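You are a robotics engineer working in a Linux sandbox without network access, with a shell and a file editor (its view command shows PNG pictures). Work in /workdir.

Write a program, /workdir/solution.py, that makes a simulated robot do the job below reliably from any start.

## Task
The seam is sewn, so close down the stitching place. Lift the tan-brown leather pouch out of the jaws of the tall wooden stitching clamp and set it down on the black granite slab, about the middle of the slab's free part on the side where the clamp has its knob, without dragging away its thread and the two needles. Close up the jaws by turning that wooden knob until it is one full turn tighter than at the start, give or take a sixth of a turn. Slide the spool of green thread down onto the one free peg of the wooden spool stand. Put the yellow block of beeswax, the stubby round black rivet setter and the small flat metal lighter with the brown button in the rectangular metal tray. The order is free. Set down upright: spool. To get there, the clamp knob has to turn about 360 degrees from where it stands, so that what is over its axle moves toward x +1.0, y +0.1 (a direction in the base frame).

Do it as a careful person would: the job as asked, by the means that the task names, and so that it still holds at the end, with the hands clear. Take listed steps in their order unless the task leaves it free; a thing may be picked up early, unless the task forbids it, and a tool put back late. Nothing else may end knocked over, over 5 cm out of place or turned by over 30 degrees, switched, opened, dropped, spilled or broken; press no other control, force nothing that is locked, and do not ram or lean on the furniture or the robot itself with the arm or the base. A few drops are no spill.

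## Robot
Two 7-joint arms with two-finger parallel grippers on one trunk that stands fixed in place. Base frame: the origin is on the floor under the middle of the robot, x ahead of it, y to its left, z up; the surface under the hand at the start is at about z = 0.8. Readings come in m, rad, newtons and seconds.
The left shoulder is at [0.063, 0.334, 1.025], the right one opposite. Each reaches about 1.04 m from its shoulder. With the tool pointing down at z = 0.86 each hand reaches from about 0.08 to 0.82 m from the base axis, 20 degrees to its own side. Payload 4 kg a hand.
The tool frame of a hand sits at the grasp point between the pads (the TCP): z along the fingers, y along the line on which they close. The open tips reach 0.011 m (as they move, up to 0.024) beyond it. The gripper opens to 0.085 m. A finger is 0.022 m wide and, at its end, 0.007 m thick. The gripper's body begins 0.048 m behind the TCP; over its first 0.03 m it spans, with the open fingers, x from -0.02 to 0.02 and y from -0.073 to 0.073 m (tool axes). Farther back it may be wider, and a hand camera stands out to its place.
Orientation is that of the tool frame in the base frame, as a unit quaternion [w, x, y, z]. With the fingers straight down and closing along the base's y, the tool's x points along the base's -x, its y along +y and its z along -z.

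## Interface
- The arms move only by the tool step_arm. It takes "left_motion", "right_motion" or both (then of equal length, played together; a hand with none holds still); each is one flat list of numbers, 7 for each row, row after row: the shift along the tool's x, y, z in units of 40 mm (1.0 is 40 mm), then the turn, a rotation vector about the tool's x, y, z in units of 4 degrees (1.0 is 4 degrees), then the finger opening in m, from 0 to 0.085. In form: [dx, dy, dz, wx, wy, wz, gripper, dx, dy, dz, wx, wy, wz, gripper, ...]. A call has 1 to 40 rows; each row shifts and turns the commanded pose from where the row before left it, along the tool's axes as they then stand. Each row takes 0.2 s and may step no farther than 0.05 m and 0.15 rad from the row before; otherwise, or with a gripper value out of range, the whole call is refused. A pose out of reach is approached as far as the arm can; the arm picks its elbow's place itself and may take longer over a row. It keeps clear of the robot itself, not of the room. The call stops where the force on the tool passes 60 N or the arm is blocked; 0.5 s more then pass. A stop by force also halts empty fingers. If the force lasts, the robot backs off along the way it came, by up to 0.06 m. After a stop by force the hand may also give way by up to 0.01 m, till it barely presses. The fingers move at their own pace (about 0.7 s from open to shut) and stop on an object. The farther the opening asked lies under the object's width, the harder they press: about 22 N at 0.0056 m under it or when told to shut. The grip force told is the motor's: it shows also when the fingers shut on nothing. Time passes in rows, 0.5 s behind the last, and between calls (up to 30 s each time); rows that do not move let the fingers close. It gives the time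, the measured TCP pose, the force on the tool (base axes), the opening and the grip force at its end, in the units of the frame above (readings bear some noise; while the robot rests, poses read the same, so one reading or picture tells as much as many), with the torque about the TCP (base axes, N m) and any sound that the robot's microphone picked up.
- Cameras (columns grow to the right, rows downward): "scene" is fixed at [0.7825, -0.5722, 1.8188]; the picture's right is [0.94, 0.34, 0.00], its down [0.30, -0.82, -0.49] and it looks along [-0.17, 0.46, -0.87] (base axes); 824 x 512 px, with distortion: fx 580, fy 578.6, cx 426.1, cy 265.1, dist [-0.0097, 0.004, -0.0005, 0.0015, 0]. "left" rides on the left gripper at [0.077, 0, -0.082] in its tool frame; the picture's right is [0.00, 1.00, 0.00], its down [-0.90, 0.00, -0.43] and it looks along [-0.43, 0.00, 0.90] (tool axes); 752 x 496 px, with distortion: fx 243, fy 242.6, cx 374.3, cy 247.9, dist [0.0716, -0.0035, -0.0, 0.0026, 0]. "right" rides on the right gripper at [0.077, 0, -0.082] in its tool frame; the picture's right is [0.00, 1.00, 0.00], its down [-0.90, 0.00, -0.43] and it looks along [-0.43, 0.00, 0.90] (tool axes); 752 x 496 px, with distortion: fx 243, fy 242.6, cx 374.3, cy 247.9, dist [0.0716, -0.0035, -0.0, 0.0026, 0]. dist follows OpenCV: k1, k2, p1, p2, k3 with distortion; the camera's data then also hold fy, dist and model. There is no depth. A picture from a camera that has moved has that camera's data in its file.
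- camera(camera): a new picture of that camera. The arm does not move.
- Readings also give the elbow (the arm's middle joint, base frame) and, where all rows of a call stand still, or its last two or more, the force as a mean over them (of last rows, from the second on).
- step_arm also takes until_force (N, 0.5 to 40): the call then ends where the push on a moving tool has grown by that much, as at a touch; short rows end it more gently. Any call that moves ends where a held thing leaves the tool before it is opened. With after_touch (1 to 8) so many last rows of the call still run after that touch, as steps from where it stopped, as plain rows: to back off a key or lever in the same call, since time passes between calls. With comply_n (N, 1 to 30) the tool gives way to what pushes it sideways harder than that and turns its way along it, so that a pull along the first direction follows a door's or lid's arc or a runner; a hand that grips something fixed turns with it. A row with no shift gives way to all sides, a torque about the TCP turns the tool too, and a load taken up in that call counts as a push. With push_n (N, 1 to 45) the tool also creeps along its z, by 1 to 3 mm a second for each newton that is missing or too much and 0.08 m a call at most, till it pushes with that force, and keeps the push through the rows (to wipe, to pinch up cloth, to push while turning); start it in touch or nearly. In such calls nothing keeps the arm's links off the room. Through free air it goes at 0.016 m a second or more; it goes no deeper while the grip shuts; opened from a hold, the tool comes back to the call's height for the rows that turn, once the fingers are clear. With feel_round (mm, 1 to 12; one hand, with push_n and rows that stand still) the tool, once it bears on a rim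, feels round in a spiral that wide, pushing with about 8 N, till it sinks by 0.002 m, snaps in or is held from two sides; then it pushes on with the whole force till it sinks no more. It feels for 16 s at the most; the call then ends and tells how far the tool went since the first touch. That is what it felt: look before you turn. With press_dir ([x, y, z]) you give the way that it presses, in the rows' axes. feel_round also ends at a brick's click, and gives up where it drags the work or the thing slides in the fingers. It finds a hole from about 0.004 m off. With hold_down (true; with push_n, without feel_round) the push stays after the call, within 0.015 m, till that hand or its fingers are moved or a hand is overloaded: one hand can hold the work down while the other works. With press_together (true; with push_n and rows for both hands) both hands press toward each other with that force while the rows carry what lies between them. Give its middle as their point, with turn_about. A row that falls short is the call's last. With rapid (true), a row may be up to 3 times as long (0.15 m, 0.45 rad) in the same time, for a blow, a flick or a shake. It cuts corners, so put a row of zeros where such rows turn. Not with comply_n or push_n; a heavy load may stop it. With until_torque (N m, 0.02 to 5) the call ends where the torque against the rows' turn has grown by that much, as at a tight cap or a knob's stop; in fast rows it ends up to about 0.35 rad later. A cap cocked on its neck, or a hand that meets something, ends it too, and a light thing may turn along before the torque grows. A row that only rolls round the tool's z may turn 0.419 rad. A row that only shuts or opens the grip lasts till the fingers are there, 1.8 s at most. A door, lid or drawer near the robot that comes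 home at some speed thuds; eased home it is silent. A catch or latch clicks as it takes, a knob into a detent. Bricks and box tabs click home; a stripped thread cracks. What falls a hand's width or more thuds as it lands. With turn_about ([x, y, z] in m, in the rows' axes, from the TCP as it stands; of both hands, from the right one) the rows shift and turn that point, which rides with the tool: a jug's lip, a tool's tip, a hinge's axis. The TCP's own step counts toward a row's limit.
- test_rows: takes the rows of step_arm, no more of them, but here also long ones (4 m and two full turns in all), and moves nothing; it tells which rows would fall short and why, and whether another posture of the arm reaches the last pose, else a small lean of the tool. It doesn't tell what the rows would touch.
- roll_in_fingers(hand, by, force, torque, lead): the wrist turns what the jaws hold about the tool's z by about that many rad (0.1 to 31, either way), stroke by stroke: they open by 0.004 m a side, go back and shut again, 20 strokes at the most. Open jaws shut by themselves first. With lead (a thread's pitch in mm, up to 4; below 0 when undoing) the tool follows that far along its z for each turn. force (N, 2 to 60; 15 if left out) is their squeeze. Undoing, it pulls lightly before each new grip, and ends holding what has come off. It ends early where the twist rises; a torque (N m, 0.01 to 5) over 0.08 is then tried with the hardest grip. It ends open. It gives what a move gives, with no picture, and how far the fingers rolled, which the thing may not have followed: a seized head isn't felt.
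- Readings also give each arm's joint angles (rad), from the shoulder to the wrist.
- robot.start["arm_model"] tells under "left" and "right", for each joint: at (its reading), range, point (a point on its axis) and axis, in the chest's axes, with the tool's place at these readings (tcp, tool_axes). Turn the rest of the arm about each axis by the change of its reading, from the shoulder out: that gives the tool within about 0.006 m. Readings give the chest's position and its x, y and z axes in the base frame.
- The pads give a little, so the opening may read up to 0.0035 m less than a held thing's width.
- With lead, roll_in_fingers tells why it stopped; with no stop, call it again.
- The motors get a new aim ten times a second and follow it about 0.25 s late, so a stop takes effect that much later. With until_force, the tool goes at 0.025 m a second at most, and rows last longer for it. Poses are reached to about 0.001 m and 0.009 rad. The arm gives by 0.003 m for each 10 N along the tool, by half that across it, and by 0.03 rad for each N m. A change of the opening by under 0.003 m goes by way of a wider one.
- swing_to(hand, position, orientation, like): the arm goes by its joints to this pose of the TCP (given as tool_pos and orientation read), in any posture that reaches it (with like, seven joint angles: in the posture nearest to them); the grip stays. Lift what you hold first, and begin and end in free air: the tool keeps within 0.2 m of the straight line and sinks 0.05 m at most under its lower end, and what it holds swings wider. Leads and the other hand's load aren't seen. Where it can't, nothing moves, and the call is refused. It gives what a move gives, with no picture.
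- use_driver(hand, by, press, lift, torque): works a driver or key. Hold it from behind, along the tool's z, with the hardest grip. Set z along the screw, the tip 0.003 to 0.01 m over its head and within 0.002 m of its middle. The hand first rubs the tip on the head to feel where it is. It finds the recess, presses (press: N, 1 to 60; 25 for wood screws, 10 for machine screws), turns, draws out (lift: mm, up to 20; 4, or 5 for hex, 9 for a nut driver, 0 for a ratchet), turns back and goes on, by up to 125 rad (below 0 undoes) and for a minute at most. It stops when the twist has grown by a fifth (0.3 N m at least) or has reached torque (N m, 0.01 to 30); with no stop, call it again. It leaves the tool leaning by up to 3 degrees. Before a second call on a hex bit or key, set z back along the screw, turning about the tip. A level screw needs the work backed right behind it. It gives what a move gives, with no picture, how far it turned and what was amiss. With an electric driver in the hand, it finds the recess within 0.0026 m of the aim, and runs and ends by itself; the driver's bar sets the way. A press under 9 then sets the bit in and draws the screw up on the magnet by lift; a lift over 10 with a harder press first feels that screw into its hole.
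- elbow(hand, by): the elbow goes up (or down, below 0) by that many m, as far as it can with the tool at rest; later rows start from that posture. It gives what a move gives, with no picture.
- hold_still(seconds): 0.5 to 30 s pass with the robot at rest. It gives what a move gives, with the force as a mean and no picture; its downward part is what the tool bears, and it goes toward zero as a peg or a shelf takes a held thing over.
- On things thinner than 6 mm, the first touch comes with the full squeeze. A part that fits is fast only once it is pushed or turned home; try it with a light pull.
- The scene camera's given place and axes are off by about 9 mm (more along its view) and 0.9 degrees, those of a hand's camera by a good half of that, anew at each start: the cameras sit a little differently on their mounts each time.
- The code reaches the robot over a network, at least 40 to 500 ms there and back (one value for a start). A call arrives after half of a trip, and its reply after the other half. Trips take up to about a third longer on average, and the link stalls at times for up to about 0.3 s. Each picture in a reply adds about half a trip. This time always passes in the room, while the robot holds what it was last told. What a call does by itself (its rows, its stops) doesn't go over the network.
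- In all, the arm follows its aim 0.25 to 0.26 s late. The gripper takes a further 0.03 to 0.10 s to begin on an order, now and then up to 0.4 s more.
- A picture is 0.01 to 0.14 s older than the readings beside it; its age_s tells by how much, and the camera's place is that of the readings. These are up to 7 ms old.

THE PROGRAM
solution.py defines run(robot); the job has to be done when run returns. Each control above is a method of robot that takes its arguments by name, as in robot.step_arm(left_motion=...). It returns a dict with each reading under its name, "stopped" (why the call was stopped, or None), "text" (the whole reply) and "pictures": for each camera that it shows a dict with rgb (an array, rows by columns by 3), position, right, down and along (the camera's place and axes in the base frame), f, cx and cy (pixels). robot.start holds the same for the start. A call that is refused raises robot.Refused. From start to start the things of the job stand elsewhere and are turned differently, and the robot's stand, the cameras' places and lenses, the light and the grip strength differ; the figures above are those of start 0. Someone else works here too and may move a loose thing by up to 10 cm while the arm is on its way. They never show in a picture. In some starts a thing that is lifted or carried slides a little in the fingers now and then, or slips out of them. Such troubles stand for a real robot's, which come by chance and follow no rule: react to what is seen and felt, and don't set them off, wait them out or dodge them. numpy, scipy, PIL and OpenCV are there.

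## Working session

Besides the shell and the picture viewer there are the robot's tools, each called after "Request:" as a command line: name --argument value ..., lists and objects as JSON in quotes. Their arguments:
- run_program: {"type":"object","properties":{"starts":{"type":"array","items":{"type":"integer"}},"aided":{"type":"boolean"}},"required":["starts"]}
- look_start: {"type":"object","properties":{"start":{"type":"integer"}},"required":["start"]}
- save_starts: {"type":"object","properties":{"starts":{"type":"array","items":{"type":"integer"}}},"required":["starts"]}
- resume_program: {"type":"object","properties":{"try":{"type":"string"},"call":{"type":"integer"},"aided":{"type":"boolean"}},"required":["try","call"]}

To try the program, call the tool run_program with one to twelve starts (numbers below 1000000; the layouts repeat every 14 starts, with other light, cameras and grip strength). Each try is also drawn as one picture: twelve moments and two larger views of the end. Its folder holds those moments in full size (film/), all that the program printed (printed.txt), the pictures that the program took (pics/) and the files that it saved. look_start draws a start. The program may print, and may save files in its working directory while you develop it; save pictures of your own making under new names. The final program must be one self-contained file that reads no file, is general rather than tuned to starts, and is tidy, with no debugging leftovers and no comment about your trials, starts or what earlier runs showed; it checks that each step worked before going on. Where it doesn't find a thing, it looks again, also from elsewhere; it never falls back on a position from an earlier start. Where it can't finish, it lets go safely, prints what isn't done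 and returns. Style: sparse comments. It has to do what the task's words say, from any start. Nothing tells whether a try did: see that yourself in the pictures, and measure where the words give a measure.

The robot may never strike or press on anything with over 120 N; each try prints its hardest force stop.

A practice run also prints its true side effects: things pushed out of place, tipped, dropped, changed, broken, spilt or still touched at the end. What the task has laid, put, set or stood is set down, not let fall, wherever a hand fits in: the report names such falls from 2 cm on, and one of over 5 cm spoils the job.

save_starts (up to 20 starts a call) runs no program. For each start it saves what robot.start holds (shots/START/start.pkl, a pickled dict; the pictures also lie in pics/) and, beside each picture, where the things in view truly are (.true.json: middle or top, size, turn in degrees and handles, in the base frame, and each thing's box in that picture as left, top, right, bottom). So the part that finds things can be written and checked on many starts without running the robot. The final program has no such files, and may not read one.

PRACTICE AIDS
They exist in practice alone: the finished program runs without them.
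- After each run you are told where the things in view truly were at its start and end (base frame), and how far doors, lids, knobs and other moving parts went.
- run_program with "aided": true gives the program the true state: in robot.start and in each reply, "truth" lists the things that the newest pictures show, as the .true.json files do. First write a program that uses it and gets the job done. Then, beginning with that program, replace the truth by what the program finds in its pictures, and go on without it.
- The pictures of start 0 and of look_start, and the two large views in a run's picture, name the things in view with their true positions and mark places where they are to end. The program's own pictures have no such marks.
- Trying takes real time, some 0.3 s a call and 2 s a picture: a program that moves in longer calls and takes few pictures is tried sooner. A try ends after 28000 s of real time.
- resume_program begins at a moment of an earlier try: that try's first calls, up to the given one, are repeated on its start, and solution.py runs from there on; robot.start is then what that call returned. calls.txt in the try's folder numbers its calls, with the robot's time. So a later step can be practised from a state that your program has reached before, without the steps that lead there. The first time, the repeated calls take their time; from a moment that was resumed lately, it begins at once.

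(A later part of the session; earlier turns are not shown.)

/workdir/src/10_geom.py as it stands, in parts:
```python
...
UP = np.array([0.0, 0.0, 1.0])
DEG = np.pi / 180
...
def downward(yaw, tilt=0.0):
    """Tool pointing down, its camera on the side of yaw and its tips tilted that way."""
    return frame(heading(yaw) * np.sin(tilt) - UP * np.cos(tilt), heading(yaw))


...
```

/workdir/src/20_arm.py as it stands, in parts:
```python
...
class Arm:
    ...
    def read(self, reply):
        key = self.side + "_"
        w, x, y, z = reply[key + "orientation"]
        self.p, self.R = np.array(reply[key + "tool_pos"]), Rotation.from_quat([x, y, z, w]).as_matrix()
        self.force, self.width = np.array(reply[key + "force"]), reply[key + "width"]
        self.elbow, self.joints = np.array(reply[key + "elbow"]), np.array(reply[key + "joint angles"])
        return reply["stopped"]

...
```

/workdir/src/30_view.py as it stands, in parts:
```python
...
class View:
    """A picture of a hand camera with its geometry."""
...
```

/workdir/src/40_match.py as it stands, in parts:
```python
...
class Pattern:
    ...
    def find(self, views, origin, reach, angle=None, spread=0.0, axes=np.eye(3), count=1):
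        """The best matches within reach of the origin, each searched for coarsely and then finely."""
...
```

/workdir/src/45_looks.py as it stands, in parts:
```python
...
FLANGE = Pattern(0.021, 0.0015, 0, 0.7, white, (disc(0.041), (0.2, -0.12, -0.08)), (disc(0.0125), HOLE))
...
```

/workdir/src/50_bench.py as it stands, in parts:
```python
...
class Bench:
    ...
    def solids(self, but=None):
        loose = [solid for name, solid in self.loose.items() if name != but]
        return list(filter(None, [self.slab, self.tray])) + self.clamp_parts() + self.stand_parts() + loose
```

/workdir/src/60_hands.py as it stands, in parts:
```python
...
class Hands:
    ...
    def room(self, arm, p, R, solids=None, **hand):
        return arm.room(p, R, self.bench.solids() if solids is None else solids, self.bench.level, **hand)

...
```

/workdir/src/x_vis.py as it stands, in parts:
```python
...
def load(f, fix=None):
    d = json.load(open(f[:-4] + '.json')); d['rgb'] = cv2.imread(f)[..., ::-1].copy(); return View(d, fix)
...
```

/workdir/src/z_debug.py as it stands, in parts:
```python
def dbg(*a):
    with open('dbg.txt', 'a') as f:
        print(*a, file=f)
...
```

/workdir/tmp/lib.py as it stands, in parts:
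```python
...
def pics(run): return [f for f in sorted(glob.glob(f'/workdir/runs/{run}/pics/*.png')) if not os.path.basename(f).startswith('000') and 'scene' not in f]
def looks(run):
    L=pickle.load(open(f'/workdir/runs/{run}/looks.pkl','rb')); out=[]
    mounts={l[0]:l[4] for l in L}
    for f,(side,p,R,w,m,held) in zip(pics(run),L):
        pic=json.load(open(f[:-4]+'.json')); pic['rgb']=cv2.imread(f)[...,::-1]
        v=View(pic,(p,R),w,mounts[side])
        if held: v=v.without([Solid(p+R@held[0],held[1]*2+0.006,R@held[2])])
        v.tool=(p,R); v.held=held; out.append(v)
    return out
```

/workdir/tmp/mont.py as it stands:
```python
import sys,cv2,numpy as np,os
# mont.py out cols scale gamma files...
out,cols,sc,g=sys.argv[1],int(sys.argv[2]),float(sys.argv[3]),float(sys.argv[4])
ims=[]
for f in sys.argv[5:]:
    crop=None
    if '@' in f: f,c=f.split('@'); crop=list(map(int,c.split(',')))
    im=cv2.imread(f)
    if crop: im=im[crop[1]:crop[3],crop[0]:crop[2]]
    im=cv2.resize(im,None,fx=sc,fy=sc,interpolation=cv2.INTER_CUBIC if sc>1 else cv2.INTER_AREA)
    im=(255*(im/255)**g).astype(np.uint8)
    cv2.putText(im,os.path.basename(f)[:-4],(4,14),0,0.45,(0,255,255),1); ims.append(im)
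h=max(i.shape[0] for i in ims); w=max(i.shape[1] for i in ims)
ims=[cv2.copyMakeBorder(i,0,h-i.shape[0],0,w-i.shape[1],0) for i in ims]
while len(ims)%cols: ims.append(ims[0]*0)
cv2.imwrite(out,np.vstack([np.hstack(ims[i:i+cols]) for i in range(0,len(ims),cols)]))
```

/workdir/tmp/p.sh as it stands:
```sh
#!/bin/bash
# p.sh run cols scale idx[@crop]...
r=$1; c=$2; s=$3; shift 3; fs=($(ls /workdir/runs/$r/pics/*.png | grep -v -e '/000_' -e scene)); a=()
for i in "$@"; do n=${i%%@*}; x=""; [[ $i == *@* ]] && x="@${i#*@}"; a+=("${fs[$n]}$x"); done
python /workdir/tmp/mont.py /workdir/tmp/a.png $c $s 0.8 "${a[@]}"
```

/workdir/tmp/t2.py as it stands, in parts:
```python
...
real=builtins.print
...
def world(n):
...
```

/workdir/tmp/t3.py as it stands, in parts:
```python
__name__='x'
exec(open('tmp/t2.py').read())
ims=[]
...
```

Request:
run_program --starts '[28,29,30,32,34,36,37,39]'

```text
start 28: the program ran to its end; ended at 747 s after 340 calls; force stops 0; side effects: none; picture: runs/010_start28/film.png
truly, at the start (base frame, m): unstitched key pouch middle [0.905, -0.003, 1.06], turned -87.0 degrees; granite slab east end top [0.96, -0.125, 0.83], turned -90.0 degrees; clamp knob middle [0.76, -0.047, 0.88], turned to 0.0 degrees (shut -660.0, open 1800.0); thread spool middle [0.544, 0.35, 0.823], turned 22.0 degrees; sixth spool peg top [0.45, -0.05, 0.814], turned -90.0 degrees; beeswax block middle [0.649, 0.224, 0.809], turned -83.0 degrees; scrap tray top [0.549, -0.376, 0.804], turned -88.0 degrees; rivet setter middle [0.855, -0.213, 0.81], turned -85.0 degrees; scrap tray middle [0.549, -0.376, 0.815], turned -88.0 degrees; mini lighter middle [0.637, -0.244, 0.806], turned 100.0 degrees; thread spool middle [0.45, 0.13, 0.837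], turned -50.0 degrees; thread spool middle [0.45, 0.07, 0.837], turned -30.0 degrees; thread spool middle [0.45, 0.19, 0.837], turned -70.0 degrees; thread spool middle [0.45, 0.01, 0.837], turned -10.0 degrees; thread spool middle [0.45, 0.25, 0.837], turned -90.0 degrees; spool stand middle [0.45, 0.1, 0.831], turned -90.0 degrees
truly, at the end (base frame, m): unstitched key pouch middle [0.954, -0.125, 0.837], turned -10.0 degrees; granite slab east end top [0.96, -0.125, 0.83], turned -90.0 degrees; clamp knob middle [0.76, -0.044, 0.88], turned to -358.3 degrees (shut -660.0, open 1800.0); thread spool middle [0.453, -0.05, 0.837], turned 62.0 degrees; sixth spool peg top [0.45, -0.05, 0.814], turned -90.0 degrees; beeswax block middle [0.649, 0.221, 0.809], turned -83.0 degrees; scrap tray top [0.549, -0.379, 0.804], turned -89.0 degrees; rivet setter middle [0.564, -0.346, 0.814], turned 91.0 degrees; scrap tray middle [0.549, -0.379, 0.815], turned -89.0 degrees; mini lighter middle [0.568, -0.417, 0.81], turned 91.0 degrees; lighter button middle [0.551, -0.424, 0.81], slid to -0.0 (shut 0.0, open 0.003); thread spool middle [0.45, 0.25, 0.837], turned -90.0 degrees
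truly, parts that move: clamp knob turns from -660 (shut) to 1800 (open) degrees: 0 at the start, -358.3 to 0.1 on the way, -358.3 at the end; lighter button slides from 0 (shut) to 3 (open) mm: -0 at the start, -0 to -0 on the way, -0 at the end; moving jaw slides from -6 (shut) to 15 (open) mm: 0 at the start, -3 to 0 on the way, -3 at the end
put the wax in the tray: the tray is not where it was
put the wax in the tray: the tray is not where it was
put the wax in the tray: the tray is not where it was

start 29: the program ran to its end; ended at 513 s after 237 calls; force stops 0; side effects: none; picture: runs/010_start29/film.png
truly, at the start (base frame, m): unstitched key pouch middle [0.855, 0.147, 1.06], turned -87.0 degrees; granite slab east end top [0.91, 0.025, 0.83], turned -90.0 degrees; clamp knob middle [0.71, 0.103, 0.88], turned to 0.0 degrees (shut -660.0, open 1800.0); thread spool middle [0.523, 0.276, 0.823], turned 69.0 degrees; sixth spool peg top [0.4, 0.1, 0.814], turned -90.0 degrees; beeswax block middle [0.646, 0.358, 0.809], turned 131.0 degrees; scrap tray top [0.42, -0.277, 0.804], turned 166.0 degrees; rivet setter middle [0.805, -0.063, 0.81], turned -85.0 degrees; scrap tray middle [0.42, -0.277, 0.815], turned 166.0 degrees; mini lighter middle [0.356, -0.097, 0.806], turned 60.0 degrees; lighter button middle [0.338, -0.094, 0.806], slid to -0.0 (shut 0.0, open 0.003); thread spool middle [0.4, 0.16, 0.837], turned -10.0 degrees; thread spool middle [0.4, 0.22, 0.837], turned -30.0 degrees; thread spool middle [0.4, 0.28, 0.837], turned -50.0 degrees; thread spool middle [0.4, 0.34, 0.837], turned -70.0 degrees; spool stand middle [0.4, 0.25, 0.831], turned -90.0 degrees
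truly, at the end (base frame, m): unstitched key pouch middle [0.905, 0.021, 0.837], turned -19.0 degrees; granite slab east end top [0.91, 0.025, 0.83], turned -90.0 degrees; clamp knob middle [0.71, 0.106, 0.88], turned to -360.2 degrees (shut -660.0, open 1800.0); thread spool middle [0.399, 0.099, 0.837], turned 108.0 degrees; sixth spool peg top [0.4, 0.1, 0.814], turned -90.0 degrees; beeswax block middle [0.45, -0.273, 0.813], turned 76.0 degrees; scrap tray top [0.42, -0.277, 0.804], turned 166.0 degrees; rivet setter middle [0.403, -0.288, 0.814], turned 165.0 degrees; scrap tray middle [0.42, -0.277, 0.815], turned 166.0 degrees; mini lighter middle [0.389, -0.254, 0.81], turned -14.0 degrees; thread spool middle [0.4, 0.4, 0.837], turned -90.0 degrees; thread spool middle [0.4, 0.34, 0.837], turned -70.0 degrees; thread spool middle [0.4, 0.28, 0.837], turned -50.0 degrees; thread spool middle [0.4, 0.22, 0.837], turned -30.0 degrees; glue brush middle [0.58, 0.55, 0.805], turned -86.0 degrees; spool stand middle [0.4, 0.25, 0.831], turned -90.0 degrees
truly, parts that move: clamp knob turns from -660 (shut) to 1800 (open) degrees: 0 at the start, -360.2 to 0.1 on the way, -360.2 at the end; lighter button slides from 0 (shut) to 3 (open) mm: -0 at the start, -0 to -0 on the way, -0 at the end; moving jaw slides from -6 (shut) to 15 (open) mm: 0 at the start, -3 to 0 on the way, -3 at the end; orange pouch flap turns from 0 (shut) to 165 (open) degrees: -0 at the start, -0 to -0 on the way, -0 at the end

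start 30: the program ran to its end; ended at 534 s after 254 calls; force stops 0; side effects: none; picture: runs/010_start30/film.png
truly, at the start (base frame, m): unstitched key pouch middle [0.755, 0.047, 1.06], turned -87.0 degrees; granite slab east end top [0.81, -0.075, 0.83], turned -90.0 degrees; clamp knob middle [0.61, 0.003, 0.88], turned to 0.0 degrees (shut -660.0, open 1800.0); thread spool middle [0.384, 0.11, 0.823], turned -72.0 degrees; sixth spool peg top [0.3, 0.0, 0.814], turned -90.0 degrees; beeswax block middle [0.445, 0.229, 0.809], turned 173.0 degrees; scrap tray top [0.249, -0.294, 0.804], turned 63.0 degrees; rivet setter middle [0.705, -0.163, 0.81], turned -85.0 degrees; scrap tray middle [0.249, -0.294, 0.815], turned 63.0 degrees; mini lighter middle [0.323, -0.064, 0.806], turned 97.0 degrees; thread spool middle [0.3, 0.12, 0.837], turned -30.0 degrees; thread spool middle [0.3, 0.18, 0.837], turned -50.0 degrees; thread spool middle [0.3, 0.06, 0.837], turned -10.0 degrees; thread spool middle [0.3, 0.24, 0.837], turned -70.0 degrees; spool stand middle [0.3, 0.15, 0.831], turned -90.0 degrees; thread spool middle [0.3, 0.3, 0.837], turned -90.0 degrees
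truly, at the end (base frame, m): unstitched key pouch middle [0.806, -0.07, 0.837], turned -14.0 degrees; granite slab east end top [0.81, -0.075, 0.83], turned -90.0 degrees; clamp knob middle [0.61, 0.006, 0.88], turned to -357.9 degrees (shut -660.0, open 1800.0); thread spool middle [0.3, 0.001, 0.837], turned -2.0 degrees; sixth spool peg top [0.3, 0.0, 0.814], turned -90.0 degrees; beeswax block middle [0.248, -0.325, 0.813], turned 154.0 degrees; scrap tray top [0.249, -0.294, 0.804], turned 63.0 degrees; rivet setter middle [0.237, -0.281, 0.814], turned -117.0 degrees; scrap tray middle [0.249, -0.294, 0.815], turned 63.0 degrees; mini lighter middle [0.27, -0.257, 0.81], turned 62.0 degrees; sanding block middle [0.505, -0.47, 0.815], turned -85.0 degrees; thread spool middle [0.3, 0.3, 0.837], turned -90.0 degrees; glue brush middle [0.48, 0.45, 0.805], turned -86.0 degrees; wool dauber middle [0.537, -0.343, 0.807], turned 112.0 degrees; thread spool middle [0.3, 0.24, 0.837], turned -70.0 degrees; bone folder middle [0.51, 0.611, 0.803], turned -82.0 degrees
truly, parts that move: clamp knob turns from -660 (shut) to 1800 (open) degrees: 0 at the start, -357.9 to 0 on the way, -357.9 at the end; moving jaw slides from -6 (shut) to 15 (open) mm: 0 at the start, -3 to 0 on the way, -3 at the end; lighter button slides from 0 (shut) to 3 (open) mm: -0 at the start, -0 to 0.3 on the way, -0 at the end

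start 32: the program ran to its end; ended at 539 s after 275 calls; force stops 0; side effects: none; picture: runs/010_start32/film.png
truly, at the start (base frame, m): unstitched key pouch middle [0.756, 0.347, 1.06], turned -87.0 degrees; granite slab east end top [0.81, 0.225, 0.83], turned -90.0 degrees; clamp knob middle [0.61, 0.303, 0.88], turned to 0.0 degrees (shut -660.0, open 1800.0); thread spool middle [0.32, 0.691, 0.823], turned -21.0 degrees; sixth spool peg top [0.3, 0.3, 0.814], turned -90.0 degrees; beeswax block middle [0.422, 0.645, 0.809], turned -143.0 degrees; scrap tray top [0.237, -0.06, 0.804], turned 5.0 degrees; rivet setter middle [0.705, 0.137, 0.81], turned -85.0 degrees; scrap tray middle [0.237, -0.06, 0.815], turned 5.0 degrees; mini lighter middle [0.383, 0.291, 0.806], turned 104.0 degrees; thread spool middle [0.3, 0.48, 0.837], turned -50.0 degrees; thread spool middle [0.3, 0.54, 0.837], turned -70.0 degrees; thread spool middle [0.3, 0.42, 0.837], turned -30.0 degrees; thread spool middle [0.3, 0.6, 0.837], turned -90.0 degrees; wool dauber middle [0.552, 0.006, 0.807], turned 120.0 degrees; thread spool middle [0.3, 0.36, 0.837], turned -10.0 degrees
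truly, at the end (base frame, m): unstitched key pouch middle [0.804, 0.224, 0.837], turned -10.0 degrees; granite slab east end top [0.81, 0.225, 0.83], turned -90.0 degrees; clamp knob middle [0.61, 0.306, 0.88], turned to -360.4 degrees (shut -660.0, open 1800.0); thread spool middle [0.302, 0.299, 0.837], turned -41.0 degrees; sixth spool peg top [0.3, 0.3, 0.814], turned -90.0 degrees; beeswax block middle [0.265, -0.05, 0.813], turned 95.0 degrees; scrap tray top [0.237, -0.061, 0.804], turned 5.0 degrees; rivet setter middle [0.227, -0.065, 0.814], turned 6.0 degrees; scrap tray middle [0.237, -0.061, 0.815], turned 5.0 degrees; mini lighter middle [0.2, -0.051, 0.81], turned 6.0 degrees; thread spool middle [0.3, 0.48, 0.837], turned -50.0 degrees; thread spool middle [0.3, 0.42, 0.837], turned -30.0 degrees; thread spool middle [0.3, 0.54, 0.837], turned -70.0 degrees; thread spool middle [0.3, 0.36, 0.837], turned -10.0 degrees; thread spool middle [0.3, 0.6, 0.837], turned -90.0 degrees; spool stand middle [0.3, 0.45, 0.831], turned -90.0 degrees
truly, parts that move: clamp knob turns from -660 (shut) to 1800 (open) degrees: 0 at the start, -360.4 to 0 on the way, -360.4 at the end; lighter button slides from 0 (shut) to 3 (open) mm: -0 at the start, -0 to -0 on the way, -0 at the end; moving jaw slides from -6 (shut) to 15 (open) mm: 0 at the start, -3 to 0 on the way, -3 at the end

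start 34: the program ran to its end; ended at 537 s after 283 calls; force stops 0; side effects: none; picture: runs/010_start34/film.png
truly, at the start (base frame, m): unstitched key pouch middle [0.805, 0.297, 1.06], turned -87.0 degrees; granite slab east end top [0.86, 0.175, 0.83], turned -90.0 degrees; clamp knob middle [0.66, 0.253, 0.88], turned to 0.0 degrees (shut -660.0, open 1800.0); thread spool middle [0.453, 0.671, 0.823], turned -31.0 degrees; sixth spool peg top [0.35, 0.25, 0.814], turned -90.0 degrees; beeswax block middle [0.589, 0.552, 0.809], turned 12.0 degrees; scrap tray top [0.334, -0.061, 0.804], turned -57.0 degrees; rivet setter middle [0.755, 0.087, 0.81], turned -85.0 degrees; scrap tray middle [0.334, -0.061, 0.815], turned -57.0 degrees; mini lighter middle [0.464, -0.142, 0.806], turned -76.0 degrees; thread spool middle [0.35, 0.31, 0.837], turned -10.0 degrees; thread spool middle [0.35, 0.37, 0.837], turned -30.0 degrees; thread spool middle [0.35, 0.43, 0.837], turned -50.0 degrees; wool dauber middle [0.602, -0.044, 0.807], turned 120.0 degrees; wool dauber middle [0.587, -0.093, 0.807], turned 112.0 degrees; spool stand middle [0.35, 0.4, 0.831], turned -90.0 degrees
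truly, at the end (base frame, m): unstitched key pouch middle [0.853, 0.174, 0.837], turned -13.0 degrees; granite slab east end top [0.86, 0.175, 0.83], turned -90.0 degrees; clamp knob middle [0.66, 0.256, 0.88], turned to -358.8 degrees (shut -660.0, open 1800.0); thread spool middle [0.35, 0.25, 0.837], turned -41.0 degrees; sixth spool peg top [0.35, 0.25, 0.814], turned -90.0 degrees; beeswax block middle [0.359, -0.078, 0.813], turned 34.0 degrees; scrap tray top [0.334, -0.061, 0.804], turned -57.0 degrees; rivet setter middle [0.332, -0.056, 0.814], turned -58.0 degrees; scrap tray middle [0.334, -0.061, 0.815], turned -57.0 degrees; mini lighter middle [0.327, -0.027, 0.81], turned -57.0 degrees; thread spool middle [0.35, 0.49, 0.837], turned -70.0 degrees; thread spool middle [0.35, 0.43, 0.837], turned -50.0 degrees; thread spool middle [0.35, 0.55, 0.837], turned -90.0 degrees; thread spool middle [0.35, 0.37, 0.837], turned -30.0 degrees; thread spool middle [0.35, 0.31, 0.837], turned -10.0 degrees; spool stand middle [0.35, 0.4, 0.831], turned -90.0 degrees
truly, parts that move: clamp knob turns from -660 (shut) to 1800 (open) degrees: 0 at the start, -358.8 to 0 on the way, -358.8 at the end; moving jaw slides from -6 (shut) to 15 (open) mm: 0 at the start, -3 to 0 on the way, -3 at the end; lighter button slides from 0 (shut) to 3 (open) mm: -0 at the start, -0 to 0.2 on the way, -0 at the end; orange pouch flap turns from 0 (shut) to 165 (open) degrees: -0 at the start, -0 to -0 on the way, -0 at the end

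start 36: the program ran to its end; ended at 470 s after 224 calls; force stops 0; side effects: none; picture: runs/010_start36/film.png
truly, at the start (base frame, m): unstitched key pouch middle [0.755, 0.247, 1.06], turned -87.0 degrees; granite slab east end top [0.81, 0.125, 0.83], turned -90.0 degrees; clamp knob middle [0.61, 0.203, 0.88], turned to 0.0 degrees (shut -660.0, open 1800.0); thread spool middle [0.219, 0.442, 0.823], turned 132.0 degrees; sixth spool peg top [0.3, 0.2, 0.814], turned -90.0 degrees; beeswax block middle [0.57, 0.518, 0.809], turned 65.0 degrees; scrap tray top [0.341, -0.082, 0.804], turned -52.0 degrees; rivet setter middle [0.705, 0.037, 0.81], turned -85.0 degrees; scrap tray middle [0.341, -0.082, 0.815], turned -52.0 degrees; mini lighter middle [0.62, -0.04, 0.806], turned 36.0 degrees; wool dauber middle [0.552, -0.094, 0.807], turned 120.0 degrees; wool dauber middle [0.537, -0.143, 0.807], turned 112.0 degrees; thread spool middle [0.3, 0.32, 0.837], turned -30.0 degrees; thread spool middle [0.3, 0.26, 0.837], turned -10.0 degrees; moving jaw middle [0.659, 0.223, 0.935], slid to 0.0 (shut -0.006, open 0.015); lighter button middle [0.604, -0.03, 0.806], slid to -0.0 (shut 0.0, open 0.003)
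truly, at the end (base frame, m): unstitched key pouch middle [0.804, 0.127, 0.837], turned -12.0 degrees; granite slab east end top [0.81, 0.125, 0.83], turned -90.0 degrees; clamp knob middle [0.61, 0.206, 0.88], turned to -357.9 degrees (shut -660.0, open 1800.0); thread spool middle [0.3, 0.201, 0.837], turned 122.0 degrees; sixth spool peg top [0.3, 0.2, 0.814], turned -90.0 degrees; beeswax block middle [0.365, -0.096, 0.813], turned -143.0 degrees; scrap tray top [0.341, -0.082, 0.804], turned -52.0 degrees; rivet setter middle [0.339, -0.081, 0.814], turned 127.0 degrees; scrap tray middle [0.341, -0.082, 0.815], turned -52.0 degrees; mini lighter middle [0.328, -0.045, 0.81], turned -52.0 degrees; thread spool middle [0.3, 0.5, 0.837], turned -90.0 degrees; thread spool middle [0.3, 0.44, 0.837], turned -70.0 degrees; thread spool middle [0.3, 0.38, 0.837], turned -50.0 degrees; thread spool middle [0.3, 0.32, 0.837], turned -30.0 degrees; spool stand middle [0.3, 0.35, 0.831], turned -90.0 degrees; thread spool middle [0.3, 0.26, 0.837], turned -10.0 degrees
truly, parts that move: clamp knob turns from -660 (shut) to 1800 (open) degrees: 0 at the start, -357.9 to 0 on the way, -357.9 at the end; moving jaw slides from -6 (shut) to 15 (open) mm: 0 at the start, -3 to 0 on the way, -3 at the end; lighter button slides from 0 (shut) to 3 (open) mm: -0 at the start, -0 to -0 on the way, -0 at the end; orange pouch flap turns from 0 (shut) to 165 (open) degrees: -0 at the start, -0 to -0 on the way, -0 at the end

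start 37: the program ran to its end; ended at 485 s after 217 calls; force stops 0; side effects: none; picture: runs/010_start37/film.png
truly, at the start (base frame, m): unstitched key pouch middle [0.805, 0.197, 1.06], turned -87.0 degrees; granite slab east end top [0.86, 0.075, 0.83], turned -90.0 degrees; clamp knob middle [0.66, 0.153, 0.88], turned to 0.0 degrees (shut -660.0, open 1800.0); thread spool middle [0.381, 0.584, 0.823], turned -46.0 degrees; sixth spool peg top [0.35, 0.15, 0.814], turned -90.0 degrees; beeswax block middle [0.446, 0.208, 0.809], turned 136.0 degrees; scrap tray top [0.477, 0.0, 0.804], turned 141.0 degrees; rivet setter middle [0.755, -0.013, 0.81], turned -85.0 degrees; scrap tray middle [0.477, 0.0, 0.815], turned 141.0 degrees; mini lighter middle [0.276, -0.07, 0.806], turned -174.0 degrees; lighter button middle [0.284, -0.086, 0.806], slid to -0.0 (shut 0.0, open 0.003); thread spool middle [0.35, 0.21, 0.837], turned -10.0 degrees; thread spool middle [0.35, 0.27, 0.837], turned -30.0 degrees; thread spool middle [0.35, 0.33, 0.837], turned -50.0 degrees; wool dauber middle [0.587, -0.193, 0.807], turned 112.0 degrees; wool dauber middle [0.602, -0.144, 0.807], turned 120.0 degrees
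truly, at the end (base frame, m): unstitched key pouch middle [0.857, 0.077, 0.837], turned -14.0 degrees; granite slab east end top [0.86, 0.075, 0.83], turned -90.0 degrees; clamp knob middle [0.66, 0.156, 0.88], turned to -357.9 degrees (shut -660.0, open 1800.0); thread spool middle [0.351, 0.149, 0.837], turned -46.0 degrees; sixth spool peg top [0.35, 0.15, 0.814], turned -90.0 degrees; beeswax block middle [0.509, -0.005, 0.813], turned -128.0 degrees; scrap tray top [0.477, 0.0, 0.804], turned 141.0 degrees; rivet setter middle [0.756, -0.017, 0.81], turned -85.0 degrees; scrap tray middle [0.477, 0.0, 0.815], turned 141.0 degrees; mini lighter middle [0.462, 0.038, 0.81], turned -40.0 degrees; thread spool middle [0.35, 0.45, 0.837], turned -90.0 degrees; thread spool middle [0.35, 0.39, 0.837], turned -70.0 degrees; thread spool middle [0.35, 0.33, 0.837], turned -50.0 degrees; thread spool middle [0.35, 0.27, 0.837], turned -30.0 degrees; spool stand middle [0.35, 0.3, 0.831], turned -90.0 degrees; glue brush middle [0.53, 0.6, 0.805], turned -86.0 degrees
truly, parts that move: clamp knob turns from -660 (shut) to 1800 (open) degrees: 0 at the start, -357.9 to 0 on the way, -357.9 at the end; lighter button slides from 0 (shut) to 3 (open) mm: -0 at the start, -0 to -0 on the way, -0 at the end; moving jaw slides from -6 (shut) to 15 (open) mm: 0 at the start, -3 to 0 on the way, -3 at the end
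put the setter in the tray: no clear way for the left arm
put the setter in the tray: no clear way for the left arm
put the setter in the tray: no clear way for the left arm

start 39: the program ran to its end; ended at 670 s after 306 calls; force stops 0; side effects: none; picture: runs/010_start39/film.png
truly, at the start (base frame, m): unstitched key pouch middle [0.756, 0.347, 1.06], turned -87.0 degrees; granite slab east end top [0.81, 0.225, 0.83], turned -90.0 degrees; clamp knob middle [0.61, 0.303, 0.88], turned to 0.0 degrees (shut -660.0, open 1800.0); thread spool middle [0.388, 0.446, 0.823], turned -119.0 degrees; sixth spool peg top [0.3, 0.3, 0.814], turned -90.0 degrees; beeswax block middle [0.709, 0.663, 0.809], turned -11.0 degrees; scrap tray top [0.254, 0.158, 0.804], turned -132.0 degrees; rivet setter middle [0.705, 0.137, 0.81], turned -85.0 degrees; scrap tray middle [0.254, 0.158, 0.815], turned -132.0 degrees; mini lighter middle [0.529, 0.131, 0.806], turned 72.0 degrees; thread spool middle [0.3, 0.48, 0.837], turned -50.0 degrees; thread spool middle [0.3, 0.42, 0.837], turned -30.0 degrees; thread spool middle [0.3, 0.54, 0.837], turned -70.0 degrees; thread spool middle [0.3, 0.36, 0.837], turned -10.0 degrees; spool stand middle [0.3, 0.45, 0.831], turned -90.0 degrees; thread spool middle [0.3, 0.6, 0.837], turned -90.0 degrees
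truly, at the end (base frame, m): unstitched key pouch middle [0.804, 0.212, 0.837], turned -16.0 degrees; granite slab east end top [0.81, 0.225, 0.83], turned -90.0 degrees; clamp knob middle [0.61, 0.306, 0.88], turned to -359.0 degrees (shut -660.0, open 1800.0); thread spool middle [0.3, 0.298, 0.837], turned -89.0 degrees; sixth spool peg top [0.3, 0.3, 0.814], turned -90.0 degrees; beeswax block middle [0.708, 0.665, 0.809], turned -8.0 degrees; scrap tray top [0.254, 0.158, 0.804], turned -132.0 degrees; rivet setter middle [0.22, 0.16, 0.814], turned -41.0 degrees; scrap tray middle [0.254, 0.158, 0.815], turned -132.0 degrees; mini lighter middle [0.268, 0.194, 0.81], turned 49.0 degrees; thread spool middle [0.3, 0.48, 0.837], turned -50.0 degrees; thread spool middle [0.3, 0.42, 0.837], turned -30.0 degrees; thread spool middle [0.3, 0.54, 0.837], turned -70.0 degrees; thread spool middle [0.3, 0.36, 0.837], turned -10.0 degrees; thread spool middle [0.3, 0.6, 0.837], turned -90.0 degrees; spool stand middle [0.3, 0.45, 0.831], turned -90.0 degrees
truly, parts that move: clamp knob turns from -660 (shut) to 1800 (open) degrees: 0 at the start, -359 to 0 on the way, -359 at the end; moving jaw slides from -6 (shut) to 15 (open) mm: 0 at the start, -3 to 0 on the way, -3 at the end; lighter button slides from 0 (shut) to 3 (open) mm: -0 at the start, -0 to -0 on the way, -0 at the end; orange pouch flap turns from 0 (shut) to 165 (open) degrees: -0 at the start, -0 to -0 on the way, -0 at the end
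put the wax in the tray: the tray is not where it was
put the wax in the tray: the tray is not where it was
put the wax in the tray: the tray is not where it was
```

```bash
cd /workdir; sed -n '/## put the wax/,$p' runs/010_start28/dbg.txt | head -16; echo ======; sed -n '/## put the wax/,$p' runs/010_start39/dbg.txt | head -16; echo =====; sed -n '/## put the setter/,$p' runs/010_start37/dbg.txt | head -14; echo ====; grep -h -e touched -e relay -e '  down' -e '  spot' -e roll runs/010*/dbg.txt | cut -c1-110; grep -h '^  tray' runs/010*/dbg.txt | awk '{printf "%s ",$2}'
```

```text
## put the wax in the tray
    [pic 27 right]
  find wax [(0.94, [0.649, 0.223], -83), (0.37, [0.6464, 0.2461], 97)]
  take wax right [0.6383 0.2217 0.826 ] [  4. -32.   0.] -45 0.066
    [pic 28 right]
  again 0.94 [-0.     -0.0001  0.    ] 0
  grip False [-0.001  -0.0003  0.0024] 0.05 [-0.3  1.1  0.2]
    [pic 29 right]
  tray 0.17 [0.0012 0.0008 0.    ]
!! the tray is not where it was
## put the wax in the tray
    [pic 30 left]
    [pic 31 left]
    [pic 32 left]
    [pic 33 left]
    [pic 34 left]
======
## put the wax in the tray
    [pic 27 left]
  find wax [(0.9, [0.7093, 0.6627], -11), (0.28, [0.7314, 0.6588], -11)]
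  take wax left [0.7054 0.6634 0.8279] [ -2. -12.   0.] -41 0.046
    [pic 28 left]
  again 0.84 [-0.0002  0.      0.    ] 0
  grip False [0.0011 0.0012 0.0003] 0.0299 [-0.1  0.2 -0.2]
    [pic 29 left]
  tray 0.19 [0.0138 0.12   0.    ]
!! the tray is not where it was
## put the wax in the tray
    [pic 30 left]
    [pic 31 left]
    [pic 32 left]
    [pic 33 left]
    [pic 34 left]
=====
## put the setter in the tray
    [pic 35 right]
  find setter [(0.75, [0.7556, -0.0132], 5), (0.36, [0.7345, -0.0152], -175)]
!! no clear way for the left arm
## put the setter in the tray
    [pic 36 right]
  find setter [(0.74, [0.7555, -0.0133], 5), (0.35, [0.7342, -0.0151], 185)]
!! no clear way for the left arm
## put the setter in the tray
    [pic 37 right]
  find setter [(0.74, [0.7553, -0.0131], 5), (0.35, [0.734, -0.0149], 185)]
  roll left 15 [-0.0005 -0.0001 -0.0005] [-0.7  0.3  1.3]
  rolled [ 0.0004 -0.0089 -0.0007] [-0.6  0.1  2.6]
    [pic 38 right]
====
  down True [0.0008 0.001  0.0045] 0.0378 [-0.9  0.   0.5]
  spot [ 0.036  0.016 -0.005] 0.0035 90 tray [ 0.5508 -0.3776  0.8148] -88.6
  down True [-0.0006 -0.001  -0.0008] 0.0149 [-0.1 -0.7 -0.1]
  roll right 22 [-0.0005 -0.0002 -0.0004] [-0.1  0.7  0.7]
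  rolled [-0.0008 -0.0101 -0.0013] [ 0.1 -0.4  1.9]
  roll right 22 [-0.0006 -0.0005 -0.0002] [-0.8 -0.9  1.2]
  rolled [ 0.0011 -0.0181 -0.0015] [-0.1 -1.1  0.7]
  roll right 22 [ 0.0019  0.0002 -0.0005] [-0.2  0.2  0.3]
  rolled [ 0.0034 -0.022  -0.0009] [0.2 0.7 0.9]
  spot [-0.034  0.016 -0.001] 0.0035 90 tray [ 0.5511 -0.3804  0.8148] -89.2
  down True [-0.0008  0.0001  0.0024] 0.0192 [0.3 0.8 0.2]
  down True [-0.0019 -0.0004  0.001 ] 0.038 [0.3 1.1 0.2]
  spot [ 0.028  0.012 -0.002] 0.004 -90 tray [ 0.4194 -0.277   0.8151] -14.4
  down True [-0.0001 -0.001   0.0047] 0.0299 [ 0.  -0.3  0.9]
  spot [-0.036  0.016 -0.004] 0.0035 -90 tray [ 0.4196 -0.2782  0.8151] -14.0
  down True [0.0012 0.0009 0.0002] 0.0153 [-0.9  0.9  0.5]
  roll right 22 [ 0.0006 -0.0001 -0.0005] [ 0.1 -0.2  0.5]
  rolled [ 0.0022 -0.0132 -0.0014] [ 1.3 -1.3  2.1]
  roll right 22 [-0.0007  0.0004 -0.0007] [0.1 0.3 0. ]
  rolled [ 0.001  -0.0216 -0.0011] [-0.8 -0.4  3.5]
  spot [-0.014 -0.014 -0.001] 0.0012 90 tray [ 0.4213 -0.2769  0.8151] -14.5
  down True [-0.002   0.0004 -0.0009] 0.0191 [-0.1 -0.1 -0.2]
  down True [ 0.0017 -0.0005  0.0506] 0.0406 [0.1 0.5 0.4]
  down True [0.0034 0.0007 0.0506] 0.0406 [0.1 1.  1.1]
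  down True [-0.0023 -0.0048  0.0505] 0.0406 [ 0.1  1.  -0.7]
  down True [ 0.0037 -0.0043  0.0506] 0.0406 [-1.7  0.  -0.2]
  down True [-0.0016 -0.0001  0.0027] 0.0406 [ 0.2 -0.1 -0.5]
  spot [ 0.028  0.012 -0.002] 0.004 90 tray [ 0.2507 -0.2945  0.8157] -116.7
  down True [ 0.0008 -0.0007  0.0004] 0.0297 [-0.3 -0.6  0.1]
  spot [-0.044  0.002 -0.005] 0.004 0 tray [ 0.2489 -0.2936  0.8157] -116.6
  down True [-0.0003 -0.0009 -0.0008] 0.0412 [0.3 1.4 0.4]
  relay setter
  spot [-0.006 -0.018 -0.001] 0.002 90 tray [ 0.2502 -0.294   0.8157] -117.1
  down True [ 0.0007 -0.001  -0.0021] 0.0191 [0.3 0.3 0.9]
  down True [ 0.0005 -0.0013  0.0476] 0.0404 [ 0.1  0.  -0.7]
  down True [ 0.0036 -0.0023  0.0475] 0.0404 [-0.1 -1.1  0.4]
  down True [-0.0009 -0.0072  0.0478] 0.0404 [-0.7 -0.9  1.1]
  down True [ 0.0044 -0.0075  0.0477] 0.0404 [-1.3 -0.9  0.4]
  down True [-0.0015 -0.0017 -0.    ] 0.0404 [-0.2  0.1  1.5]
  spot [ 0.028  0.012 -0.002] 0.004 -90 tray [ 0.2362 -0.061   0.8157] 4.9
  down True [0.001  0.0003 0.0016] 0.0299 [-0.9  0.1  0. ]
  spot [-0.036  0.016 -0.005] 0.0035 -90 tray [ 0.2368 -0.0611  0.8157] 5.7
  down True [ 0.0004 -0.0013  0.0003] 0.0149 [0.  0.7 0.8]
  spot [-0.01   0.    -0.001] 0.005 0 tray [ 0.2377 -0.0615  0.8157] 5.8
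  down True [-0.0004 -0.0019 -0.0003] 0.0437 [-0.3  0.4  1. ]
  down True [-0.0007  0.0005 -0.0004] 0.0397 [-0.5  0.5  0.5]
  spot [ 0.028  0.012 -0.002] 0.004 90 tray [ 0.3385 -0.0587  0.8152] -55.7
  down True [0.0007 0.0003 0.0256] 0.0299 [ 0.  -0.4  1.1]
  down True [-0.0043 -0.0019 -0.0004] 0.0299 [0.3 0.2 1.1]
  spot [-0.036  0.016 -0.004] 0.0035 90 tray [ 0.3354 -0.0607  0.8152] -57.2
  down True [ 0.     -0.0011  0.0256] 0.015 [-0.2  0.2  1.1]
  down True [-0.0063 -0.0082 -0.0001] 0.015 [0.4 0.6 1.2]
  roll left 22 [ 0.0009  0.0003 -0.0002] [-0.8 -0.1  1.1]
  rolled [ 0.0021 -0.0079 -0.0008] [-1.4  0.3  3. ]
  roll left 8 [ 0.0002 -0.0002 -0.0006] [-0.6  0.4 -0.2]
  rolled [-0.     -0.0139 -0.0018] [0.8 0.5 0.6]
  spot [-0.008 -0.    -0.001] 0.0047 0 tray [ 0.3338 -0.0607  0.8152] -57.6
  down True [ 0.0022 -0.0012  0.0029] 0.0439 [ 0.  -0.1 -0.1]
  down True [-0.0005  0.0004 -0.    ] 0.0399 [-0.8 -1.1  0.5]
  spot [ 0.028  0.012 -0.002] 0.004 -90 tray [ 0.3402 -0.0812  0.8155] -52.4
  down True [-0.0002  0.001   0.0007] 0.03 [0.6 0.4 0.5]
  spot [-0.036  0.016 -0.004] 0.0035 -90 tray [ 0.3398 -0.0817  0.8155] -51.9
  down True [-0.0004 -0.0004 -0.0004] 0.015 [0.6 1.4 0.5]
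  spot [-0.002  0.    -0.001] 0.0044 0 tray [ 0.341  -0.0823  0.8155] -52.1
  down True [-0.0007  0.     -0.0007] 0.0441 [-0.2 -0.8  0.4]
  down True [ 0.0008 -0.0005 -0.001 ] 0.041 [ 0.   0.2 -0.5]
  spot [ 0.028  0.012 -0.002] 0.004 90 tray [0.4792 0.0019 0.8151] -37.6
  down True [-0.      0.0003  0.0037] 0.0299 [-0.5  0.   0.4]
  spot [-0.036  0.016 -0.004] 0.0035 90 tray [0.479  0.0032 0.8151] -40.0
  down True [-0.0001 -0.0005 -0.0011] 0.0149 [-0.6  0.6  0.2]
  roll left 15 [-0.0005 -0.0001 -0.0005] [-0.7  0.3  1.3]
  rolled [ 0.0004 -0.0089 -0.0007] [-0.6  0.1  2.6]
  down True [-0.0012 -0.0014  0.001 ] 0.0408 [-0.7 -0.6  1.6]
  spot [ 0.036  0.016 -0.004] 0.0035 -90 tray [0.2547 0.1566 0.8153] 48.2
  down True [0.0013 0.0007 0.0003] 0.0148 [1.  0.  1.6]
  spot [-0.02   0.028 -0.001] 0.0043 -90 tray [0.2546 0.1572 0.8153] 48.8
  down True [-0.     -0.0002  0.0015] 0.044 [0.5 0.  0.3]
0.91 0.17 0.91 0.18 0.92 0.16 0.91 0.53 1.03 0.39 0.86 0.87 0.74 1.01 0.8 1.02 0.77 0.88 0.85 0.56 1.0 0.79 1.01 0.84 1.0 0.85 0.73 1.0 0.79 1.0 0.4 0.76 0.92 0.49 1.03 0.38 1.02 0.47 0.8 0.93 0.74 1.02 0.82 1.02 0.44 0.65 0.93 0.48 1.02 0.5 1.02 0.91 0.19 0.9 0.18 0.91 0.19 0.91 0.79 1.03 0.76 1.03 
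```

```bash
cd /workdir && cat > tmp/t4.py <<'E'
__name__='x'
exec(open('tmp/t2.py').read())
import re
PEG={0:(.45,-.05),1:(.4,.1),2:(.3,0),3:(.35,-.05),4:(.3,.3),5:(.3,.2),6:(.35,.25),7:(.35,.25),8:(.3,.2),9:(.35,.15),10:(.35,.2),11:(.3,.3),12:(.3,0),13:(.35,.15)}
for s in (28,29,30,32,34,36,37,39):
    run=f'010_start{s}'; txt=open(f'runs/{run}/dbg.txt').read(); sec=txt[txt.index('## put the spool'):txt.index('## put the wax')]
    L=looks(run); i=next(i for i,v in enumerate(L) if v.held and v.held[1][2]>0.02); v=L[i]; p,R=v.tool
    raw=copy.copy(v); 
    f=pics(run)[i]; pic=json.load(open(f[:-4]+'.json')); pic['rgb']=cv2.imread(f)[...,::-1]
    l=pickle.load(open(f'runs/{run}/looks.pkl','rb'))[i]; raw=View(pic,(p,R),l[3],l[4])
    top=p+R@v.held[0]+UP*0.0235; m=FLANGE.find([raw],top,0.008)[0]
    peg=np.array(re.search(r'stand \[.*?\] \[(.*?)\]',sec)[1].split(),float)
    real(s,l[0],'held',round(m.score,2),((m.p-top)*1000).round(1)[:2],'tool',((m.p-top)@R*1000).round(1)[:2],'peg err',((peg[:2]-PEG[s%14])*1000).round(1),re.search(r'stand (\[.*?\])',sec)[1],re.search(r'grip \w+ (\[.*?\])',sec)[1],re.search(r'down \w+ (\[.*?\])',sec)[1])
job=world(9); b=job.bench; arm=job.arms[0]; arm.aim=arm.home; arm.width=0; job.arms[1].p=job.arms[1].home[0]
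solid=b.loose['setter']; top=solid.centre+UP*0.0098-solid.axes[:,0]*0.009
for tilt in (8,15,22,32):
  for arm in job.arms:
    R=downward(solid.yaw,tilt*DEG); p=top-R@[-0.011,0,0.024]
    real(tilt,arm.side,[round(job.room(arm,p+UP*u,R,b.solids(but='setter'),opening=0),4) for u in (0,0.025,0.04,0.06)])
E
python tmp/t4.py; tmp/p.sh 010_start28 1 0.7 29; cp tmp/a.png tmp/b.png; tmp/p.sh 010_start39 1 0.7 29; cp tmp/a.png tmp/c.png; tmp/p.sh 010_start34 1 0.7 29; python tmp/mont.py tmp/a.png 3 1 1 tmp/b.png tmp/c.png tmp/a.png
```

```text
28 left held 0.31 [2.9 0.1] tool [2.3 1.7] peg err [ 0.7 -1.8] [ 0.0007 -0.0021  0.    ] [-0.0004 -0.      0.0015] [0.0008 0.001  0.0045]
29 left held 0.3 [1.8 0.3] tool [1.5 0.9] peg err [ 0.3 -1.1] [-0.0005 -0.0002  0.    ] [-0.0007 -0.0001  0.001 ] [-0.0019 -0.0004  0.001 ]
30 left held 0.31 [4.  3.4] tool [ 5.2 -0.1] peg err [ 0.6 -0.2] [-0.0008 -0.0012  0.    ] [-0.001   0.0022  0.0026] [ 0.0017 -0.0005  0.0506]
32 left held 0.3 [2.5 0.7] tool [2.4 1. ] peg err [ 0.8 -1.5] [-0.0005  0.0016  0.    ] [-0.0027 -0.0014 -0.0001] [ 0.0005 -0.0013  0.0476]
34 left held 0.35 [-0.2 -0.7] tool [-0.6  0.4] peg err [ 0.9 -0.5] [0.0005 0.0009 0.    ] [-0.0002  0.0003 -0.0002] [-0.0007  0.0005 -0.0004]
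36 right held 0.64 [0.5 1.1] tool [1.1 0. ] peg err [ 0.4 -0.1] [-0.0006  0.0013  0.    ] [-0.0001 -0.0008 -0.0001] [-0.0005  0.0004 -0.    ]
37 left held 0.38 [-0.7 -1.2] tool [-1.4  0.3] peg err [ 0.  -0.7] [-0.0001 -0.0003  0.    ] [ 0.0001 -0.0003 -0.0009] [ 0.0008 -0.0005 -0.001 ]
39 left held 0.39 [1.  0.3] tool [0.9 0.5] peg err [ 0.9 -0.7] [0.0004 0.0014 0.    ] [ 0.0003 -0.0007  0.0012] [-0.0012 -0.0014  0.001 ]
8 left [-1.0, -1.0, -1.0, -1.0]
8 right [-1.0, -1.0, -1.0, -1.0]
15 left [np.float64(0.0024), np.float64(0.0171), -1.0, -1.0]
15 right [np.float64(0.0024), np.float64(0.0171), np.float64(0.0309), np.float64(0.0504)]
22 left [np.float64(0.0027), np.float64(0.0171), np.float64(0.0309), np.float64(0.0504)]
22 right [np.float64(0.0027), np.float64(0.0171), np.float64(0.0309), np.float64(0.0504)]
32 left [np.float64(0.0031), np.float64(0.0171), np.float64(0.0309), np.float64(0.0504)]
32 right [np.float64(0.0031), np.float64(0.0171), np.float64(0.0309), np.float64(0.0504)]
```

View /workdir/tmp/a.png

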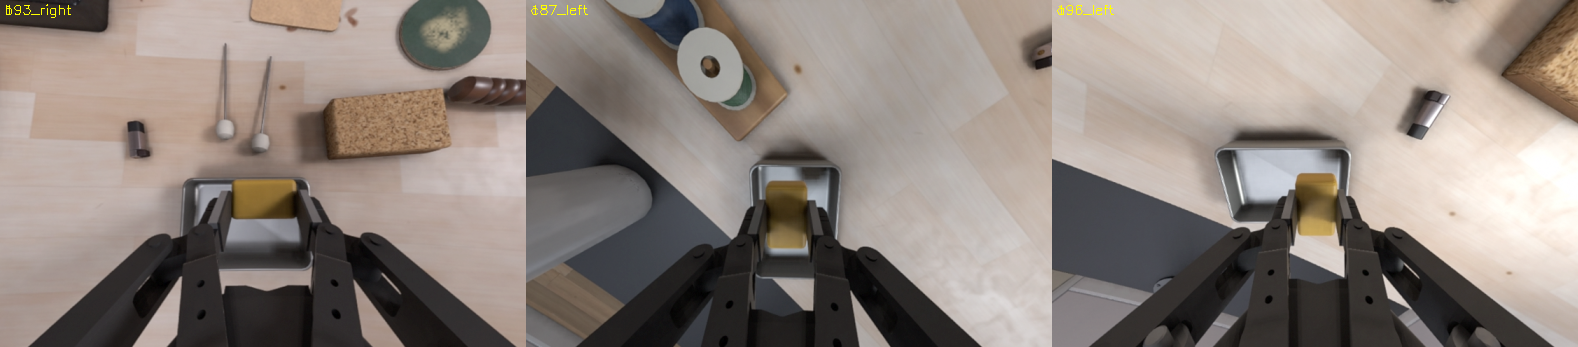

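```bash
cd /workdir && for s in 28 29 30 32 34 36 37 39; do echo == $s; grep -e '  grip' -e 'pouch grip' -e 'pouch down' -e seated -e again runs/010_start$s/dbg.txt | awk '{ if ($1=="grip") {for(i=1;i<=NF;i++) if ($i ~ /\]$/) {printf "g%s ", $(i+1); break}} else if ($1=="again") printf "a%s ", $2; else if ($1=="seated") printf "seat%s ",$2; else printf "{%s} ", $0}'; echo; done; tmp/p.sh 010_start28 4 2 24@280,200,470,400 25@280,200,470,400 26@280,200,470,400;  cp tmp/a.png tmp/b.png; tmp/p.sh 010_start30 4 2 25@280,200,470,400; python tmp/mont.py tmp/a.png 1 1 1 tmp/b.png tmp/a.png
```

```text
== 28
{  pouch grip 0.0035 [0.3 2.7 0.4]} {  pouch down True [ 0.0007 -0.0029  0.0057] 0.0035} a0.72 g0.0378 seat0.77 a0.94 g0.05 a0.94 g0.0501 a0.94 g0.0502 a0.53 g0.0149 a0.76 g0.0192 
== 29
{  pouch grip 0.0032 [-0.2  0.3 -0.4]} {  pouch down True [0.0019 0.0025 0.0053] 0.0035} a0.73 g0.038 seat0.73 a0.84 g0.0299 a0.64 g0.0153 a0.76 g0.0191 
== 30
{  pouch grip 0.0035 [-0.3  0.3 -0.9]} {  pouch down True [0.0026 0.0032 0.0044] 0.0035} a0.81 g0.0406 seat0.76 a0.84 g0.0304 a0.61 g0.0412 a0.57 g0.0438 a0.68 g0.0191 
== 32
{  pouch grip 0.0036 [ 0.4  2.8 -1.1]} {  pouch down True [ 0.0015 -0.0001  0.0061] 0.0036} a0.82 g0.0404 seat0.76 a0.72 g0.0299 a0.54 g0.0149 a0.58 g0.0437 
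== 34
{  pouch grip 0.0034 [ 0.2 -0.2 -0.2]} {  pouch down True [-0.0014  0.0005  0.0042] 0.0034} a0.66 g0.0397 seat0.77 a0.78 g0.0299 a0.34 g0.0187 a0.36 g0.0187 a0.38 g0.015 a0.74 g0.0439 
== 36
{  pouch grip 0.0035 [0.2 2.1 0.7]} {  pouch down True [0.0004 0.0004 0.0054] 0.0035} a0.83 g0.0399 seat0.99 a0.67 g0.03 a0.71 g0.015 a0.8 g0.0441 
== 37
{  pouch grip 0.0034 [0.6 0.2 0.8]} {  pouch down True [-0.0006  0.0004  0.0061] 0.0034} a0.81 g0.041 seat0.79 a0.83 g0.0299 a0.74 g0.0155 
== 39
{  pouch grip 0.0034 [-0.4 -0.1  0.4]} {  pouch down True [0.0011 0.001  0.0053] 0.0034} a0.8 g0.0408 seat0.8 a0.84 g0.0299 a0.85 g0.0302 a0.85 g0.0299 a0.53 g0.0148 a0.58 g0.044 
```

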